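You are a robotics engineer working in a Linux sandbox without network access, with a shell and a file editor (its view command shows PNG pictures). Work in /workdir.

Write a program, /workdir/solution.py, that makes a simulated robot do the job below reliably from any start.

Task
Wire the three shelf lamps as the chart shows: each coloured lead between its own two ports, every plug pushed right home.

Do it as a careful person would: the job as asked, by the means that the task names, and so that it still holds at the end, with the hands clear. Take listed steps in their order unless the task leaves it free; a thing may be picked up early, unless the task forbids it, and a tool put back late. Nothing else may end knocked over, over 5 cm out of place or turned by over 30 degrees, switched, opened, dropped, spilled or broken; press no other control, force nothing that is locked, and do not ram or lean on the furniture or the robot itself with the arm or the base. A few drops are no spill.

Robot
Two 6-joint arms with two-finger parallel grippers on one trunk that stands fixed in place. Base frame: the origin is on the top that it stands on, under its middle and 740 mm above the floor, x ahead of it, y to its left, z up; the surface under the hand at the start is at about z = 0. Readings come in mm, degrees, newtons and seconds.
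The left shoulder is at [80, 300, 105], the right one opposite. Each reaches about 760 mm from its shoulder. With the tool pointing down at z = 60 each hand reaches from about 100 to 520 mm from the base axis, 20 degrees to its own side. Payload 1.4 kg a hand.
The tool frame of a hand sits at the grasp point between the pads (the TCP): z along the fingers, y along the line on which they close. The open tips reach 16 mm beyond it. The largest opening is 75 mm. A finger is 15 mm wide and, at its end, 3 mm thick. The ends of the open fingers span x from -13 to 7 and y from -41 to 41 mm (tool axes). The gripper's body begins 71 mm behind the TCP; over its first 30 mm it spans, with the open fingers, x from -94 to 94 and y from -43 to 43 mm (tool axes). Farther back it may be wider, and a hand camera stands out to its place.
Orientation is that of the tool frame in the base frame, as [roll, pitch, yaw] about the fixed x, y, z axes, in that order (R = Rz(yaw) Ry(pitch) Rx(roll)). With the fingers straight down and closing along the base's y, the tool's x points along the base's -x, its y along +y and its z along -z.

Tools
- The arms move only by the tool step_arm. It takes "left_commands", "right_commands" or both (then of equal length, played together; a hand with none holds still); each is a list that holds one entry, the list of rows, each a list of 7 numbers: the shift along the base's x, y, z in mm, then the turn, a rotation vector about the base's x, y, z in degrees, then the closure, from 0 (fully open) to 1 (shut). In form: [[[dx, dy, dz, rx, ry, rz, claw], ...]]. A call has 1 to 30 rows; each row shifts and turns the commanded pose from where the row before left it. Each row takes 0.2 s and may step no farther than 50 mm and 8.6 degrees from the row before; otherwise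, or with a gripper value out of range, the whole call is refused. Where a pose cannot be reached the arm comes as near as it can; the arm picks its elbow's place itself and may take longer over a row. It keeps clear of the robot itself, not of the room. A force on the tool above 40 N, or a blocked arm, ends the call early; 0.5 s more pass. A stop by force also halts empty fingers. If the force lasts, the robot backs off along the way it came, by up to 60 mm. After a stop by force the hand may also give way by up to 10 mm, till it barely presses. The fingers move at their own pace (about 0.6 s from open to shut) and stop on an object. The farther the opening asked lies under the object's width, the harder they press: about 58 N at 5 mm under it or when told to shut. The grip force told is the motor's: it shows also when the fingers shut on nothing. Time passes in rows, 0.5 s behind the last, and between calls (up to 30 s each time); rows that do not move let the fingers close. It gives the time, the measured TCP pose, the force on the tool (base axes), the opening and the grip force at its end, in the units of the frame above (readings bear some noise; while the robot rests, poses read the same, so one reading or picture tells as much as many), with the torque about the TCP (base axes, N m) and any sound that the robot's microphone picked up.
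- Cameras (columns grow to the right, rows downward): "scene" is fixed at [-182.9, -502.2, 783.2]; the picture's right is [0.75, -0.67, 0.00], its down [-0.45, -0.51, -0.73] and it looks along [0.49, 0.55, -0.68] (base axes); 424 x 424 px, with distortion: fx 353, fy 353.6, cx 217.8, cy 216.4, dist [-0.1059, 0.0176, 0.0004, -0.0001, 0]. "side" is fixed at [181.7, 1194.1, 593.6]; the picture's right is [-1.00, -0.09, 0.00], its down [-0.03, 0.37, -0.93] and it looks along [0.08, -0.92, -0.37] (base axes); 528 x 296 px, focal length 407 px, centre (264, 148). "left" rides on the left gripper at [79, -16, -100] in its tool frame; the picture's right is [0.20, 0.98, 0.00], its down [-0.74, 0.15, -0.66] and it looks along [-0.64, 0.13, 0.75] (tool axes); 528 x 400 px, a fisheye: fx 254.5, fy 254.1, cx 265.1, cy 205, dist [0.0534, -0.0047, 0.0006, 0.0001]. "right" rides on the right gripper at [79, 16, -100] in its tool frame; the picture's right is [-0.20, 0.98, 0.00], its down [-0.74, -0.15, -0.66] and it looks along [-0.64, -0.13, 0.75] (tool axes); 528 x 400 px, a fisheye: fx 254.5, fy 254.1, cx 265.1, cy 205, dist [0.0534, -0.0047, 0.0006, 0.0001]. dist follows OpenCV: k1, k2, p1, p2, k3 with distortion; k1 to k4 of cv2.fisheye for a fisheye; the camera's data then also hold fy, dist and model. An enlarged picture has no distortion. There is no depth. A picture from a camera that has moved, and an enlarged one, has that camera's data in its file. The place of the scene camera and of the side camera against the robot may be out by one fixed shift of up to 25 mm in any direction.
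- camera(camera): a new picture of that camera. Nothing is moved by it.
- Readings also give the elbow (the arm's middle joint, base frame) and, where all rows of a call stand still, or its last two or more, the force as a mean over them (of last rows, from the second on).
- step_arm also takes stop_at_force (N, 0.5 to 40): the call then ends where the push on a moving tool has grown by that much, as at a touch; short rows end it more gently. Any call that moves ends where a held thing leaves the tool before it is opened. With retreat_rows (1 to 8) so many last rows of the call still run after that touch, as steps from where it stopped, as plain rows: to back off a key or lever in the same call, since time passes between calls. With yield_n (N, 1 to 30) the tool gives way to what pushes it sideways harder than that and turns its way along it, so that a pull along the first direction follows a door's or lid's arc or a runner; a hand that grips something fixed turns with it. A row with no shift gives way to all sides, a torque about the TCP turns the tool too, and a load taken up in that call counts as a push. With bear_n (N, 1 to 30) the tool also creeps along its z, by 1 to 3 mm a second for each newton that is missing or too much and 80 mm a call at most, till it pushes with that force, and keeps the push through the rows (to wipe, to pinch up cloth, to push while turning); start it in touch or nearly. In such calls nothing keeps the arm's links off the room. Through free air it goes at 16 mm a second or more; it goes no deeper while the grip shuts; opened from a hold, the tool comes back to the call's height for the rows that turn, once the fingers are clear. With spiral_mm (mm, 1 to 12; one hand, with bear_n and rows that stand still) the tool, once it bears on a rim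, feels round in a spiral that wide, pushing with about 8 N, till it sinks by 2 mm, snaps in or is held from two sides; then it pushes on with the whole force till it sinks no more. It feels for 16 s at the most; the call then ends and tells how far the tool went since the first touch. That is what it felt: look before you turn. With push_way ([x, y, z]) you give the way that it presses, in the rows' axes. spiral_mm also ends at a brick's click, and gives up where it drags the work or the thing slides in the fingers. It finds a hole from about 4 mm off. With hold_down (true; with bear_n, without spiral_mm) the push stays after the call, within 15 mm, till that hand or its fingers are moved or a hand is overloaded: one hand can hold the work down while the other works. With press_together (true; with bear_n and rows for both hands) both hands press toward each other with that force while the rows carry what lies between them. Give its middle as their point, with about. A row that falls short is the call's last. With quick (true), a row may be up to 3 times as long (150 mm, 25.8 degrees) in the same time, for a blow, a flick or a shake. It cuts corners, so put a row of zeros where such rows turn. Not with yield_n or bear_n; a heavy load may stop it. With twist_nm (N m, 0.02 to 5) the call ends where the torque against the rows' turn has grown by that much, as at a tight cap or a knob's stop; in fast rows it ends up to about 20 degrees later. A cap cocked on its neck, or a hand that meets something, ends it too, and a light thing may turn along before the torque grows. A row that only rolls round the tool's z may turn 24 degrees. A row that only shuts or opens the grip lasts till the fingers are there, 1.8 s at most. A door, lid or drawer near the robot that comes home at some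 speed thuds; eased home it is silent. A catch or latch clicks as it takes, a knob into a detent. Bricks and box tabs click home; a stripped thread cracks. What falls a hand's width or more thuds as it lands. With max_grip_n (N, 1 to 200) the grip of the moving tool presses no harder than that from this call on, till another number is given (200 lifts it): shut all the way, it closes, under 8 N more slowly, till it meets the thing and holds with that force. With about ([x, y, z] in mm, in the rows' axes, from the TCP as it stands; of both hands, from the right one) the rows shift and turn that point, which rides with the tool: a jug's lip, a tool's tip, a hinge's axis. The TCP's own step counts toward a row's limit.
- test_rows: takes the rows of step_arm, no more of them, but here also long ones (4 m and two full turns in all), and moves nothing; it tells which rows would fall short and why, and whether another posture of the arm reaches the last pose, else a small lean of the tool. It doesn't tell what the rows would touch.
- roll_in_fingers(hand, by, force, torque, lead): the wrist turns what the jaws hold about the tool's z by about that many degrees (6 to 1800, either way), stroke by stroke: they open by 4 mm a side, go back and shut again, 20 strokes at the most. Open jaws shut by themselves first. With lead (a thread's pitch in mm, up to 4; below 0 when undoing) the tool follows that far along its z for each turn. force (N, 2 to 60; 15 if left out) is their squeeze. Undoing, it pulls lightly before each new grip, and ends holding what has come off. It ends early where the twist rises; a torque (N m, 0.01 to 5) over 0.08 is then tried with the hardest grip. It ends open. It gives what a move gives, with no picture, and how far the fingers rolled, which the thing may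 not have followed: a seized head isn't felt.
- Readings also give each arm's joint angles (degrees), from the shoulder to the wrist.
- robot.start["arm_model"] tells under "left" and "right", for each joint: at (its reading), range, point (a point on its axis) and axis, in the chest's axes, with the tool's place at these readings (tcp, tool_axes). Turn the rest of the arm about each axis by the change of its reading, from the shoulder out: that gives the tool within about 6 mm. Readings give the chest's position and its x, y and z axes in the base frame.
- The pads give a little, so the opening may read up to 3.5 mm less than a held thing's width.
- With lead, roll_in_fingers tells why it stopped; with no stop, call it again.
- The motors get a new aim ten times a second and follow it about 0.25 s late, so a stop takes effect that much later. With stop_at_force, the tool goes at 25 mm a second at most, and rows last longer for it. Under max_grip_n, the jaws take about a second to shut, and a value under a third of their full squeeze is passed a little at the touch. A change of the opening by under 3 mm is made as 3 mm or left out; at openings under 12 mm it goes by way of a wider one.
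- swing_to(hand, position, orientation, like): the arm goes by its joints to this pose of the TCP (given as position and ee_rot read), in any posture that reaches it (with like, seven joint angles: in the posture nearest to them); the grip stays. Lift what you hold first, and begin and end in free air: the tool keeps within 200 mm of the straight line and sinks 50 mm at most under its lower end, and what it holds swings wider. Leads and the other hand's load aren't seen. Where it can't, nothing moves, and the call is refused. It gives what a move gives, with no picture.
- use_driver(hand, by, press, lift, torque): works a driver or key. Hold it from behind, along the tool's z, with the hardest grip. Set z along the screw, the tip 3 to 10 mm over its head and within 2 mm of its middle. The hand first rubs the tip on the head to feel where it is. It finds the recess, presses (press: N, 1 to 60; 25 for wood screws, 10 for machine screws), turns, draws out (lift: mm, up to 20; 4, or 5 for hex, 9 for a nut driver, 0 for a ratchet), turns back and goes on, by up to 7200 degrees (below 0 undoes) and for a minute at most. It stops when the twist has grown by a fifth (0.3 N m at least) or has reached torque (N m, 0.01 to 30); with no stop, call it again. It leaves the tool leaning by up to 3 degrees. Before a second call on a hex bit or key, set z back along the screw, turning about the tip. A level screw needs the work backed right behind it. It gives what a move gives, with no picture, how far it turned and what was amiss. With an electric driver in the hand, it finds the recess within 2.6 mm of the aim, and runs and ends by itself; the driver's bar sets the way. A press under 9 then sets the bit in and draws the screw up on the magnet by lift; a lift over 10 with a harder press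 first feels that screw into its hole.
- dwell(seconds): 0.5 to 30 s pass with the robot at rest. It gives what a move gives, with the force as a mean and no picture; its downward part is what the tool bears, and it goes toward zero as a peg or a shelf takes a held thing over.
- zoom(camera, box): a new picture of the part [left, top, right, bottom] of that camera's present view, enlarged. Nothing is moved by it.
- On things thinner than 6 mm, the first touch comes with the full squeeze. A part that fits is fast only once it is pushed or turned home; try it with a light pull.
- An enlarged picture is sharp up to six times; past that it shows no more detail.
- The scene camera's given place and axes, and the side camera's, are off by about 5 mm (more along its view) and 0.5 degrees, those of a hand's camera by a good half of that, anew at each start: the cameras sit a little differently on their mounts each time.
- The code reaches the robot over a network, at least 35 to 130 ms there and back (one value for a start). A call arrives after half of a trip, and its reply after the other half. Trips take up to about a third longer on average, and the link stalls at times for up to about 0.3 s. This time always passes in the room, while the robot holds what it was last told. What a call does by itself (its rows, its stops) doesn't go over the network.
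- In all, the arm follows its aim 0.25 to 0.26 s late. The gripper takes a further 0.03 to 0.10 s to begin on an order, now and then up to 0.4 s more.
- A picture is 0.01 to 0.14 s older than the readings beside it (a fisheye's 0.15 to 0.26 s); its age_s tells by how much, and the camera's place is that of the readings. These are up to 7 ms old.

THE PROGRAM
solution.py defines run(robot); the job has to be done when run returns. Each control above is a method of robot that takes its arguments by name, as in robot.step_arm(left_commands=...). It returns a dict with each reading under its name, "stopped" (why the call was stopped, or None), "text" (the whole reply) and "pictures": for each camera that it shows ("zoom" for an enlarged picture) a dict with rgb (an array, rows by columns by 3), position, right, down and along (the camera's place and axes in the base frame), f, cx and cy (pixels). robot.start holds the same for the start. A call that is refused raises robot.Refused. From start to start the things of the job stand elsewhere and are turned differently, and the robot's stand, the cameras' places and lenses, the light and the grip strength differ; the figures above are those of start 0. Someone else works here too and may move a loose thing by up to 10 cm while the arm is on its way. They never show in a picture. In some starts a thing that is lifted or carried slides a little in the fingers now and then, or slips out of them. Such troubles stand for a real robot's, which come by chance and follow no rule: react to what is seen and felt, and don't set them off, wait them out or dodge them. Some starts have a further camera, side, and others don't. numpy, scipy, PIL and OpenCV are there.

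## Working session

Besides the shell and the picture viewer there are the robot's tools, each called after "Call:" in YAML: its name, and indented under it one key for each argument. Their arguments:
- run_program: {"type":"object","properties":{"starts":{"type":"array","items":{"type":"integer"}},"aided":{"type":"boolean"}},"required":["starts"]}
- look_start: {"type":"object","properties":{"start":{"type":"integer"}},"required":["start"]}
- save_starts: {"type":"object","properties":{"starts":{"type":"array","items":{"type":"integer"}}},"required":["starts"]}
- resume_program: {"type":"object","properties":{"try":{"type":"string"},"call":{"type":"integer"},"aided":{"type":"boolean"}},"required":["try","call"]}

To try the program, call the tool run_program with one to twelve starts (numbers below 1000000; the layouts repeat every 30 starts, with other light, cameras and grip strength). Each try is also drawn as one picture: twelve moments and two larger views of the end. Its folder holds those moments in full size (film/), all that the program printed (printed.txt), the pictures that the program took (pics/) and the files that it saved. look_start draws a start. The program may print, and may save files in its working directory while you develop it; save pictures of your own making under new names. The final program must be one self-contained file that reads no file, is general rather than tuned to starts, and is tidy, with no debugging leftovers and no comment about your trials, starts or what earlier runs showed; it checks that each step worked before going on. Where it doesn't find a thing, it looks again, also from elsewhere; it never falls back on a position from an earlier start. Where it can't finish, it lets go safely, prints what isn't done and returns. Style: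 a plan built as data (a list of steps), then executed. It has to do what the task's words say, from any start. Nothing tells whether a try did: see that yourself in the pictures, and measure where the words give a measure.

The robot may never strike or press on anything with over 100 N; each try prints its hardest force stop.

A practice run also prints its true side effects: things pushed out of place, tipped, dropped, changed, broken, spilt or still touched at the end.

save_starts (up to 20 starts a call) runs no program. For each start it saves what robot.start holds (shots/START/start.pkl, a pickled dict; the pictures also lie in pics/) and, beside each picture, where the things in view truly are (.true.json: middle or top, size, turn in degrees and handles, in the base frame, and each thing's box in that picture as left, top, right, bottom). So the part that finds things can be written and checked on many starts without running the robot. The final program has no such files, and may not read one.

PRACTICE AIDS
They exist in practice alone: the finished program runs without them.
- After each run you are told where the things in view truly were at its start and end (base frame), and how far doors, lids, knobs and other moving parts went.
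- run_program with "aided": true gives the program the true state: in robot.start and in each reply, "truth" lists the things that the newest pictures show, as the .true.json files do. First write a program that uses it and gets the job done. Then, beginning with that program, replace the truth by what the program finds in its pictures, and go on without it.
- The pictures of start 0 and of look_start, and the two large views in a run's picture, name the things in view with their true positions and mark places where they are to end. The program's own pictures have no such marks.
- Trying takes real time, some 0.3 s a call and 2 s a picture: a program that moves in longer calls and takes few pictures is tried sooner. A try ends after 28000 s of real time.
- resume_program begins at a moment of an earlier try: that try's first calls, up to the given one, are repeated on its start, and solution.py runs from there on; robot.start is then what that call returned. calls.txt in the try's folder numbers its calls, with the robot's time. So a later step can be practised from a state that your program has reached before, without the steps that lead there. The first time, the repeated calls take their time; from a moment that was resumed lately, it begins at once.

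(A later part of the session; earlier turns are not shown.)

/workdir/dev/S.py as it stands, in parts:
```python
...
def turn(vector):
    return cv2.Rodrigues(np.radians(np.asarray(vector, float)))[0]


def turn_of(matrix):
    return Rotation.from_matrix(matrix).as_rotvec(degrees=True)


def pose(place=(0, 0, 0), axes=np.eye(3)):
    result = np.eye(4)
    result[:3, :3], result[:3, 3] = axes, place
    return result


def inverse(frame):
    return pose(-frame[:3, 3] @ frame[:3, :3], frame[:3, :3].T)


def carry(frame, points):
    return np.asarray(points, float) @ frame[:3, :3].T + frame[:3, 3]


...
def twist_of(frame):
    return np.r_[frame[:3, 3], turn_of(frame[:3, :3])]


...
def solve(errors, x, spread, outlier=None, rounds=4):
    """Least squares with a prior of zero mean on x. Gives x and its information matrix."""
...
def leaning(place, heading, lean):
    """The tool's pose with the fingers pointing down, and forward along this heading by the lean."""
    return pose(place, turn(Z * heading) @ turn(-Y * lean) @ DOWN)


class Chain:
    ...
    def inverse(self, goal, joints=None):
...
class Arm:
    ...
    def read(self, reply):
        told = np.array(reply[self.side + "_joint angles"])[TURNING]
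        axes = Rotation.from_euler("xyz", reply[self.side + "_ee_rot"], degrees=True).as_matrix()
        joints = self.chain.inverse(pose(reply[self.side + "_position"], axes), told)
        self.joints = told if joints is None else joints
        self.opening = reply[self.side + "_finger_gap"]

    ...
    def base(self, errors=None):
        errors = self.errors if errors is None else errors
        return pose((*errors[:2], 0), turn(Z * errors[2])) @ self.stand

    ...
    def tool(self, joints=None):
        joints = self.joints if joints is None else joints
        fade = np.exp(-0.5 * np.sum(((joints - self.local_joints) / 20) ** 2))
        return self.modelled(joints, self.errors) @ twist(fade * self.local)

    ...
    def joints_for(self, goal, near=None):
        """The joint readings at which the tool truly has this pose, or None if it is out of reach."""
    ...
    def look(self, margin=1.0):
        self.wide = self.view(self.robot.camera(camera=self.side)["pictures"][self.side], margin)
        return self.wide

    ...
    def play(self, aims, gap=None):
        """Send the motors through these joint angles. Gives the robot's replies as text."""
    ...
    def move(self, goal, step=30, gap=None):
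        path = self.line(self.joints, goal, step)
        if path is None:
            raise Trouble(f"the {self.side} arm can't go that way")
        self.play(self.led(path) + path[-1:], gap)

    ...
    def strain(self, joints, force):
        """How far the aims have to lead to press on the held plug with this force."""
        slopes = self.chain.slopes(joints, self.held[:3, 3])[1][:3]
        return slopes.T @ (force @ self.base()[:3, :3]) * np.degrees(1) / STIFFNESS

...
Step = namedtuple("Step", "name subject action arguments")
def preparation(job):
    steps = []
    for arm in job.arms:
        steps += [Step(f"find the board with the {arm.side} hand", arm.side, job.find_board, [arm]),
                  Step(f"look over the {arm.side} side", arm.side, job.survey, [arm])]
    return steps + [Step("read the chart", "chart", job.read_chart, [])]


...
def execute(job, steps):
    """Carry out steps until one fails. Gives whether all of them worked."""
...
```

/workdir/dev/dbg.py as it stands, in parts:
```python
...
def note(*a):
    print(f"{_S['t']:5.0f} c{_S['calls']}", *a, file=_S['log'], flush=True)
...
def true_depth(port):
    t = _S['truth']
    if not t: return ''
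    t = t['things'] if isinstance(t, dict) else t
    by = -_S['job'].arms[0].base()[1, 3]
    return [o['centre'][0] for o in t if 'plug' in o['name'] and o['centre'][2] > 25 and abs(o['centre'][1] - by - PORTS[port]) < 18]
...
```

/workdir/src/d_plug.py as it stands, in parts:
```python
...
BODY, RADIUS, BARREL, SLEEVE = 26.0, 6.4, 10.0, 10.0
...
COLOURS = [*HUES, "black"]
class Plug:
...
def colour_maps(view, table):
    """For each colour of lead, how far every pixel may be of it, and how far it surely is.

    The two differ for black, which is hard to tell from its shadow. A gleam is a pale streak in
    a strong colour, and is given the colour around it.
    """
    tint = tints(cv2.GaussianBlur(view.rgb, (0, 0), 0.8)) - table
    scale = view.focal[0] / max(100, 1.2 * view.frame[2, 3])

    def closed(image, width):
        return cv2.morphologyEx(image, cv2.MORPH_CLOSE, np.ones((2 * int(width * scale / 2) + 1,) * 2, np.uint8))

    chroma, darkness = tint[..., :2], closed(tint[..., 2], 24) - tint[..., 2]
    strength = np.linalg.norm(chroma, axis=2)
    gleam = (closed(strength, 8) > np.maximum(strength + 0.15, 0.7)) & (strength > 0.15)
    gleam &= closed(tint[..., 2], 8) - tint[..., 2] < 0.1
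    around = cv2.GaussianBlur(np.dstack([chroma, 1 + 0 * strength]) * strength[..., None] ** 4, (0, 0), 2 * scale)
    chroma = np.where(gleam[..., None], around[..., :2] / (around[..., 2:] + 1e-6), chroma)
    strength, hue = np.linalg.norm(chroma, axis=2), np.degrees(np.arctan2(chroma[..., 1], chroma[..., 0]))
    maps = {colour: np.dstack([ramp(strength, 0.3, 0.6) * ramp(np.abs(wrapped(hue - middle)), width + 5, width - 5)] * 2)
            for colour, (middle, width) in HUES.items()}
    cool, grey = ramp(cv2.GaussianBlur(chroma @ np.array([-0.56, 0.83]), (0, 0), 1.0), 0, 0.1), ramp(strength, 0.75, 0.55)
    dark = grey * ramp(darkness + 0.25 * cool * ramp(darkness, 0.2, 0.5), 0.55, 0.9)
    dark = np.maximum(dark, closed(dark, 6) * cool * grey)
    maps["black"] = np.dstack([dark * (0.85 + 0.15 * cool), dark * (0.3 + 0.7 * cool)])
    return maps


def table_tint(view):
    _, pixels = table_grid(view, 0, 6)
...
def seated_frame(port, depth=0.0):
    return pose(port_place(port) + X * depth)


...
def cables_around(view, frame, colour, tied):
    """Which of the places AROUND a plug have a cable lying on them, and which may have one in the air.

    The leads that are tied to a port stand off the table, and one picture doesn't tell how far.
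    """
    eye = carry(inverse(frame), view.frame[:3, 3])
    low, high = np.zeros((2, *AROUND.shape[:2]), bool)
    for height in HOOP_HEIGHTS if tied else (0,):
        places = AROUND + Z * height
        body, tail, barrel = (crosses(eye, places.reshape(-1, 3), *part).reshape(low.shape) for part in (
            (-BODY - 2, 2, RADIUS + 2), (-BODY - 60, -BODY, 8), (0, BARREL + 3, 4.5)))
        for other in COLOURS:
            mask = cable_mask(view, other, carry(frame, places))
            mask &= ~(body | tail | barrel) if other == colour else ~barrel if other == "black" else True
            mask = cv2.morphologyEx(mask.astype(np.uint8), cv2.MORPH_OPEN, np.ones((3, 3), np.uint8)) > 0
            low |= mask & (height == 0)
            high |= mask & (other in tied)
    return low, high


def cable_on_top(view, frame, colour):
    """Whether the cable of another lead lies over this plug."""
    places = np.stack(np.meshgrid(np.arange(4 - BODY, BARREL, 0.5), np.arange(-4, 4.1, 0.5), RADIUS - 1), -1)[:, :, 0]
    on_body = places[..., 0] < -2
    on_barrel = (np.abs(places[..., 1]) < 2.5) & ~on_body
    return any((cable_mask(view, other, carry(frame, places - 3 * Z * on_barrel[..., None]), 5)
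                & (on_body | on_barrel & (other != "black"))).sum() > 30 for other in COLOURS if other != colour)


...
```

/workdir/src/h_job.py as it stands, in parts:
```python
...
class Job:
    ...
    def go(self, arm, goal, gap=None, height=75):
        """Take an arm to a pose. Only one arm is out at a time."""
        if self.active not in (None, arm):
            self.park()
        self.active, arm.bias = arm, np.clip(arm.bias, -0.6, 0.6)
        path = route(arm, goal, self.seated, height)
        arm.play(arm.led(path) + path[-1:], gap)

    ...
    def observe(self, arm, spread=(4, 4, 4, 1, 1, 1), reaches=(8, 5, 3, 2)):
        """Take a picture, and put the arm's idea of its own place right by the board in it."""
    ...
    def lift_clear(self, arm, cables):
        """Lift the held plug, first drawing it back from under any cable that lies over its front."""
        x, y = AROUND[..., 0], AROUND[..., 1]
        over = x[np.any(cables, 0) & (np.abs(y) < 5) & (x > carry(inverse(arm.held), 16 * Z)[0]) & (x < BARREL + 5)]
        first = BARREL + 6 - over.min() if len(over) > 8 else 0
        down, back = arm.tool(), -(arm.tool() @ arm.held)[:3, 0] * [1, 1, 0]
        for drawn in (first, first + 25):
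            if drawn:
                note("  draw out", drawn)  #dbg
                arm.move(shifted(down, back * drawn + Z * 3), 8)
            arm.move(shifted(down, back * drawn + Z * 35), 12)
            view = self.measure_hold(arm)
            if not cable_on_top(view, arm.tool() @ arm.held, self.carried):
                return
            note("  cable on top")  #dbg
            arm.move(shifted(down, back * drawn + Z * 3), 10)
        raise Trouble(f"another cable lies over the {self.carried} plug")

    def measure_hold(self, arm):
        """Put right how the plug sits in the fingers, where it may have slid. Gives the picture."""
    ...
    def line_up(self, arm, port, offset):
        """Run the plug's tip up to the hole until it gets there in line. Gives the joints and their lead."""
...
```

View /workdir/dev/v.png

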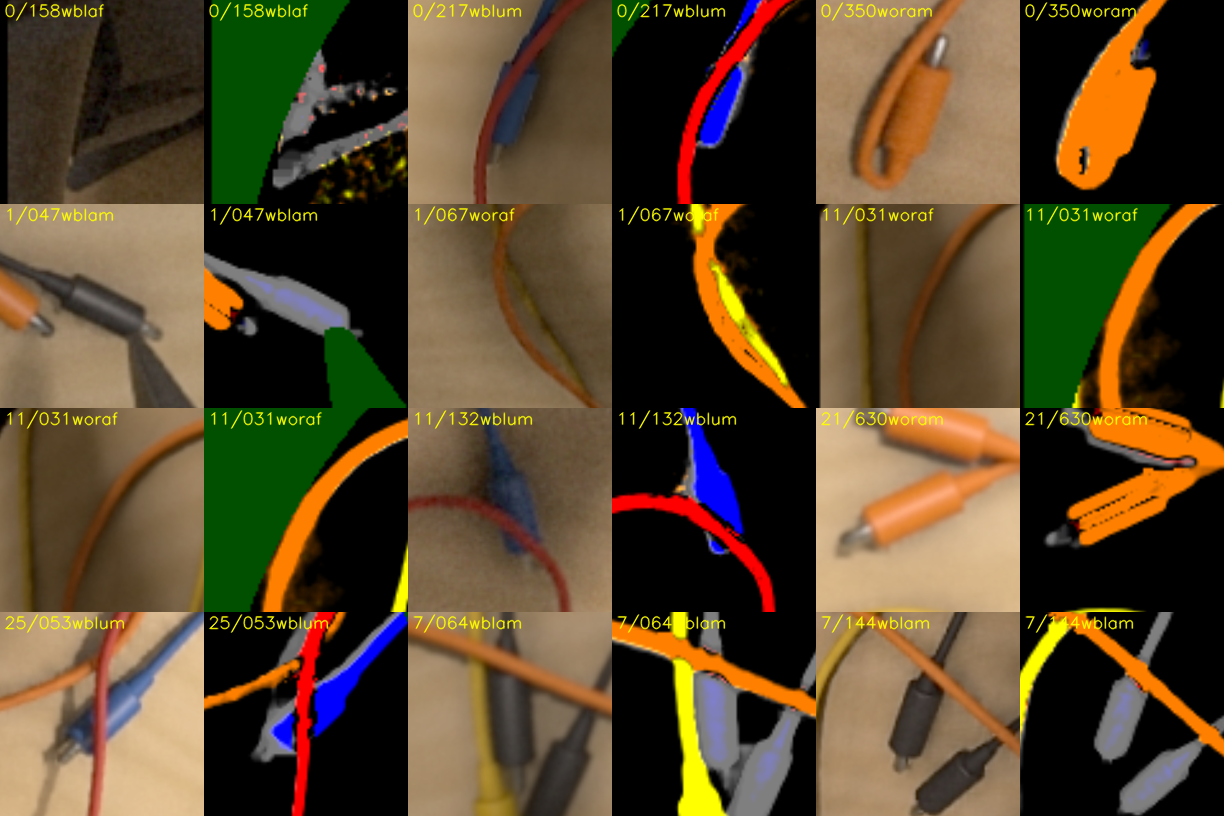

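```bash
cd /workdir; python3 - <<'E'
def sub(p,*pairs):
    p='/workdir/src/'+p; s=open(p).read()
    for a,b in pairs:
        assert s.count(a)==1,(p,a,s.count(a)); s=s.replace(a,b)
    open(p,'w').write(s)
sub('d_plug.py',
('np.maximum(strength + 0.15, 0.7)','np.maximum(strength + 0.08, 0.7)'),
('''    maps["black"] = np.dstack([dark * (0.85 + 0.15 * cool), dark * (0.3 + 0.7 * cool)])
''','''    maps["black"] = np.dstack([dark * (0.85 + 0.15 * cool), dark * (0.3 + 0.7 * cool)])
    for colour in COLOURS:
        crossing = cv2.dilate(np.max([maps[other][..., 1] for other in COLOURS if other != colour], 0), None)
        maps[colour][..., 0] = np.maximum(maps[colour][..., 0], 0.9 * crossing * closed(maps[colour][..., 1], 9))
'''),
('''    The two differ for black, which is hard to tell from its shadow. A gleam is a pale streak in
    a strong colour, and is given the colour around it.''','''    The two differ under a cable that crosses it, and for black, which is hard to tell from its
    shadow. A gleam is a pale streak in a strong colour, and is given the colour around it.'''),
('''            mask &= ~(body | tail | barrel) if other == colour else ~barrel if other == "black" else True
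''','''            mask &= ~(body | tail | barrel) if other == colour else True
            mask &= ~(barrel | body & (colour == "blue")) if other == "black" else True
'''),
('''def cable_on_top(view, frame, colour):
    """Whether the cable of another lead lies over this plug."""''','''def cable_on_top(view, frame, colour, tied):
    """Whether a lead that is tied to a port lies over this plug. Blue in the shade looks black."""
    others = tied - {colour} - ({"black"} if colour == "blue" else set())'''),
('''> 30 for other in COLOURS if other != colour)''','''> 30 for other in others)'''),
)
E
cat > dev/x7.py <<'E'


def _rock(arm, home, ry, rz):
    slopes = arm.chain.slopes(home, carry(arm.held, X * 5))[1]
    return np.linalg.solve(slopes, np.r_[0, 0, 0, np.array([0, ry, rz]) @ arm.base()[:3, :3]])


def _press(job, arm, port, name, aims, home):
    text = ""
    try:
        text += arm.play(aims)
        note("   peak", twist_of(inverse(seated_frame(port)) @ arm.tool() @ arm.held), "dq", arm.joints - home, "F", arm.reply[arm.side + "_contact_force"])
        arm.play([home + arm.strain(home, X * force) for force in (18, 12, 6, 2, 0)])
    except Stopped as stop:
        text += stop.text
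        note("   stopped", stop)
    arm.look()
    note("  PRESS", name, "snap" in text, twist_of(inverse(seated_frame(port)) @ arm.tool() @ arm.held), true_depth(port))
    return "snap" in text


def _insert(self, arm, port):
    front = seated_frame(port, -BARREL - 14)
    self.go(arm, front @ inverse(arm.held), height=90)
    trials = ((0, 2.2, 0, 0), (0, -2.2, 0, 0), (2.2, 0, 0, 0), (-2.2, 0, 0, 0), (0, 0, 6, 0), (0, 0, -6, 0), (0, 0, 0, 5), (0, 0, 0, -5))
    for k, (dy, dz, ry, rz) in enumerate(trials):
        offset = np.array([0, dy, dz], float)
        arm.bias = np.zeros(6)
        arm.move(front @ inverse(arm.held), 6)
        self.observe(arm)
        self.measure_hold(arm)
        true = arm.held
        arm.held = true @ pose(X * BARREL, turn([0, -ry, -rz])) @ pose(-X * BARREL)
        note("TRIAL", dy, dz, ry, rz)
        end, lead = self.line_up(arm, port, offset)
        home = arm.joints_for(seated_frame(port, -2) @ pose(offset) @ inverse(arm.held), end)
        arm.held = true
        arm.play(list(np.linspace(end, home, 8)[1:] + lead) + [home + lead / 2 + arm.strain(home, X * force) for force in np.linspace(1, 8, 6)])
        plain = lambda forces: [home + lead / 2 + arm.strain(home, X * force) for force in forces]
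        rocks = [_rock(arm, home, *r) for r in ((0, 0), (0, 0), (4, 0), (4, 0), (0, 4), (0, 4), (-4, 0), (-4, 0), (0, -4), (0, -4), (0, 0))]
        rocked = [aim + r for aim, r in zip(plain((8, 15, 20, 22, 24, 24, 24, 24, 24, 24, 24)), rocks)]
        for name, aims in (("A", plain((11, 14, 17, 20, 22, 24))), ("rock", rocked), ("hard", plain((8, 14, 20, 25, 28, 30, 32)))):
            if _press(self, arm, port, name, aims, home):
                break
        try:
            back = arm.joints_for(front @ inverse(arm.held), home)
            arm.play([home + arm.strain(home, -X * force) for force in (3, 6, 9, 12, 15, 18)] + [back + arm.strain(home, -X * force) for force in (12, 6, 0, 0)])
        except Trouble as trouble:
            note("!!", trouble)
    raise SystemExit


Job.insert = _insert


def _probe(robot, job):
    arm = job.arms[0]
    for bearing, lean, rel, z in product((-50, 0, 45), (0, 35), (-45, 0, 45), (20, 100)):
        way = turn(Z * bearing) @ X
        goal = leaning(np.array([60, 300, z]) + way * 330, bearing + rel, lean)
        first = [*(goal[:3, 3] - arm.aim[:3, 3]).round(1).tolist(), *turn_of(goal[:3, :3] @ arm.aim[:3, :3].T).round(1).tolist(), 0.6]
        try:
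            text = robot.test_rows(left_commands=[[first] + [[*(-way * 8).round(2).tolist(), 0, 0, 0, 0.6]] * 27])["text"]
        except robot.Refused as e:
            text = str(e)
        note("PROBE", bearing, lean, rel, z, text[:500].replace("\n", " "))


def _run(robot):
    job = Job(robot)
    _probe(robot, job)
    for step in preparation(job):
        execute(job, [step])
    port = "splitter 1" if -job.arms[0].base()[1, 3] > 0 else "dimmer out"
    try:
        execute(job, [Step("x", port, job.connect, [port])])
    except SystemExit:
        pass
E
sed -i 's/cable_on_top(view, arm.tool() @ arm.held, self.carried)/cable_on_top(view, arm.tool() @ arm.held, self.carried, self.tied())/' src/h_job.py
sh dev/mk.sh dbg dev/x7.py; cd dev; python3 ev.py S '021*' 30 v
```

```text
207 [(('black', 'false'), 1), (('black', 'hit'), 49), (('black', 'miss'), 2), (('blue', 'hit'), 75), (('blue', 'miss'), 9), (('orange', 'false'), 8), (('orange', 'hit'), 56), (('orange', 'miss'), 1), (('red', 'hit'), 15), (('yellow', 'hit'), 40), (('yellow', 'miss'), 1)]
021_start0/074w.pkl yellow miss 0 [ -78. -316.]
021_start0/158w.pkl black false 0.66 [-375. -381.]
021_start0/217w.pkl blue miss 0 [-156.  244.]
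021_start0/350w.pkl orange miss 0 [ -54. -170.]
021_start1/047w.pkl black miss 0 [-106.  -37.]
021_start1/065w.pkl orange false 0.69 [ -57. -369.]
021_start1/067w.pkl orange false 0.69 [-184. -387.]
021_start1/080w.pkl orange false 0.72 [-131. -376.]
021_start1/089w.pkl orange false 0.63 [-127. -295.]
021_start11/031w.pkl orange false 0.67 [-168. -308.]
021_start11/031w.pkl orange false 0.64 [-178. -288.]
021_start11/137w.pkl blue miss 0 [-202.  295.]
021_start11/147w.pkl blue miss 0 [-202.  295.]
021_start11/153w.pkl blue miss 0 [-202.  295.]
021_start11/167w.pkl blue miss 0 [-202.  295.]
021_start11/177w.pkl blue miss 0 [-202.  295.]
021_start11/187w.pkl orange false 0.62 [-121. -239.]
021_start11/196w.pkl blue miss 0 [-202.  295.]
021_start11/210w.pkl blue miss 0 [-202.  295.]
021_start11/249w.pkl blue miss 0 [-202.  295.]
021_start7/122w.pkl orange false 0.63 [-169. -162.]
021_start7/144w.pkl black miss 0 [-136. -173.]
```

Call:
run_program:
  starts: [21,0,1]
  aided: true

```text
start 21: the program ran to its end; ended at 287 s after 185 calls; force stops 0; side effects: sl yellow lead a is still touched; picture: runs/024_start21/film.png
truly, at the start (base frame, mm): red lead middle [245.0, 189.0, 4.0]; red barrel plug middle [329.0, 270.0, 6.0], turned -67.0 degrees; red barrel plug middle [371.0, 193.0, 7.0], turned -72.0 degrees; blue lead middle [223.0, 255.0, 3.0]; blue barrel plug middle [326.0, 321.0, 7.0], turned -79.0 degrees; blue barrel plug middle [343.0, 233.0, 7.0], turned -80.0 degrees; yellow lead middle [202.0, -225.0, 3.0]; yellow barrel plug middle [314.0, -174.0, 7.0], turned -87.0 degrees; yellow barrel plug middle [318.0, -264.0, 7.0], turned -87.0 degrees; black lead middle [206.0, -54.0, 3.0]; black barrel plug middle [327.0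, -32.0, 7.0], turned -101.0 degrees; black barrel plug middle [309.0, -121.0, 7.0], turned -101.0 degrees; orange lead middle [234.0, 179.0, 6.0]; orange barrel plug middle [366.0, 119.0, 6.0], turned -122.0 degrees; orange barrel plug middle [250.0, 73.0, 7.0], turned -139.0 degrees; wiring chart middle [638.0, 73.0, 178.0], turned -91.0 degrees
truly, at the end (base frame, mm): red lead middle [245.0, 189.0, 4.0]; red barrel plug middle [329.0, 270.0, 6.0], turned -67.0 degrees; red barrel plug middle [371.0, 193.0, 7.0], turned -72.0 degrees; blue lead middle [223.0, 255.0, 3.0]; blue barrel plug middle [326.0, 321.0, 7.0], turned -79.0 degrees; blue barrel plug middle [343.0, 233.0, 7.0], turned -80.0 degrees; yellow lead middle [265.0, -56.0, 6.0]; yellow barrel plug middle [397.0, 32.0, 13.0], turned -90.0 degrees; yellow barrel plug middle [323.0, -210.0, 7.0], turned -137.0 degrees; black lead middle [206.0, -54.0, 3.0]; black barrel plug middle [327.0, -32.0, 7.0], turned -101.0 degrees; black barrel plug middle [309.0, -121.0, 7.0], turned -101.0 degrees; orange lead middle [234.0, 179.0, 6.0]; orange barrel plug middle [366.0, 119.0, 6.0], turned -122.0 degrees; orange barrel plug middle [250.0, 73.0, 7.0], turned -139.0 degrees; wiring chart middle [638.0, 73.0, 178.0], turned -91.0 degrees

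start 0: the program ran to its end; ended at 271 s after 176 calls; force stops 0; side effects: sl yellow lead a is still touched; picture: runs/024_start0/film.png
truly, at the start (base frame, mm): red lead middle [256.0, 151.0, 3.0]; red barrel plug middle [349.0, 230.0, 7.0], turned -71.0 degrees; red barrel plug middle [378.0, 145.0, 7.0], turned -71.0 degrees; blue lead middle [191.0, 348.0, 3.0]; blue barrel plug middle [313.0, 355.0, 7.0], turned -109.0 degrees; blue barrel plug middle [284.0, 269.0, 7.0], turned -109.0 degrees; yellow lead middle [240.0, -303.0, 3.0]; yellow barrel plug middle [362.0, -291.0, 7.0], turned -106.0 degrees; yellow barrel plug middle [337.0, -378.0, 7.0], turned -106.0 degrees; black lead middle [187.0, 9.0, 4.0]; black barrel plug middle [309.0, -5.0, 7.0], turned -116.0 degrees; black barrel plug middle [267.0, -83.0, 7.0], turned -118.0 degrees; orange lead middle [273.0, -13.0, 3.0]; orange barrel plug middle [389.0, 28.0, 7.0], turned -93.0 degrees; orange barrel plug middle [385.0, -62.0, 7.0], turned -93.0 degrees; wiring chart middle [633.0, -34.0, 178.0], turned -92.0 degrees
truly, at the end (base frame, mm): red lead middle [256.0, 151.0, 3.0]; red barrel plug middle [349.0, 230.0, 7.0], turned -71.0 degrees; red barrel plug middle [378.0, 145.0, 7.0], turned -71.0 degrees; blue lead middle [191.0, 348.0, 3.0]; blue barrel plug middle [313.0, 355.0, 7.0], turned -109.0 degrees; blue barrel plug middle [284.0, 269.0, 7.0], turned -109.0 degrees; yellow lead middle [265.0, -102.0, 7.0]; yellow barrel plug middle [397.0, -15.0, 18.0], turned -91.0 degrees; yellow barrel plug middle [323.0, -257.0, 7.0], turned -137.0 degrees; black lead middle [187.0, 10.0, 4.0]; black barrel plug middle [309.0, -5.0, 7.0], turned -116.0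 degrees; black barrel plug middle [268.0, -83.0, 7.0], turned -118.0 degrees; orange lead middle [273.0, -13.0, 3.0]; orange barrel plug middle [389.0, 28.0, 7.0], turned -93.0 degrees; orange barrel plug middle [385.0, -62.0, 7.0], turned -93.0 degrees; wiring chart middle [633.0, -34.0, 178.0], turned -92.0 degrees

start 1: the program ran to its end; ended at 258 s after 172 calls; force stops 0; side effects: sl blue lead a is still touched; picture: runs/024_start1/film.png
truly, at the start (base frame, mm): red lead middle [243.0, 54.0, 3.0]; red barrel plug middle [342.0, 126.0, 7.0], turned -75.0 degrees; red barrel plug middle [364.0, 39.0, 7.0], turned -75.0 degrees; blue lead middle [159.0, 139.0, 3.0]; blue barrel plug middle [234.0, 236.0, 7.0], turned -59.0 degrees; blue barrel plug middle [280.0, 159.0, 7.0], turned -59.0 degrees; yellow lead middle [270.0, -404.0, 3.0]; yellow barrel plug middle [382.0, -354.0, 7.0], turned -88.0 degrees; yellow barrel plug middle [386.0, -444.0, 7.0], turned -88.0 degrees; black lead middle [234.0, -129.0, 4.0]; black barrel plug middle [351.0, -92.0, 6.0], turned -94.0 degrees; black barrel plug middle [345.0, -182.0, 6.0], turned -94.0 degrees; orange lead middle [222.0, -61.0, 3.0]; orange barrel plug middle [344.0, -45.0, 7.0], turned -104.0 degrees; orange barrel plug middle [322.0, -132.0, 7.0], turned -104.0 degrees; wiring chart middle [643.0, -82.0, 178.0], turned -86.0 degrees
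truly, at the end (base frame, mm): red lead middle [236.0, 48.0, 3.0]; red barrel plug middle [326.0, 124.0, 6.0], turned -75.0 degrees; red barrel plug middle [364.0, 39.0, 7.0], turned -76.0 degrees; blue lead middle [272.0, 100.0, 9.0]; blue barrel plug middle [392.0, 126.0, 19.0], turned -92.0 degrees; blue barrel plug middle [317.0, 176.0, 7.0], turned -20.0 degrees; yellow lead middle [270.0, -404.0, 3.0]; yellow barrel plug middle [382.0, -354.0, 7.0], turned -88.0 degrees; yellow barrel plug middle [386.0, -444.0, 7.0], turned -88.0 degrees; black lead middle [234.0, -129.0, 4.0]; black barrel plug middle [351.0, -92.0, 6.0], turned -94.0 degrees; black barrel plug middle [345.0, -182.0, 6.0], turned -94.0 degrees; orange lead middle [222.0, -61.0, 3.0]; orange barrel plug middle [344.0, -45.0, 7.0], turned -104.0 degrees; orange barrel plug middle [322.0, -132.0, 7.0], turned -104.0 degrees; wiring chart middle [643.0, -82.0, 178.0], turned -86.0 degrees
```

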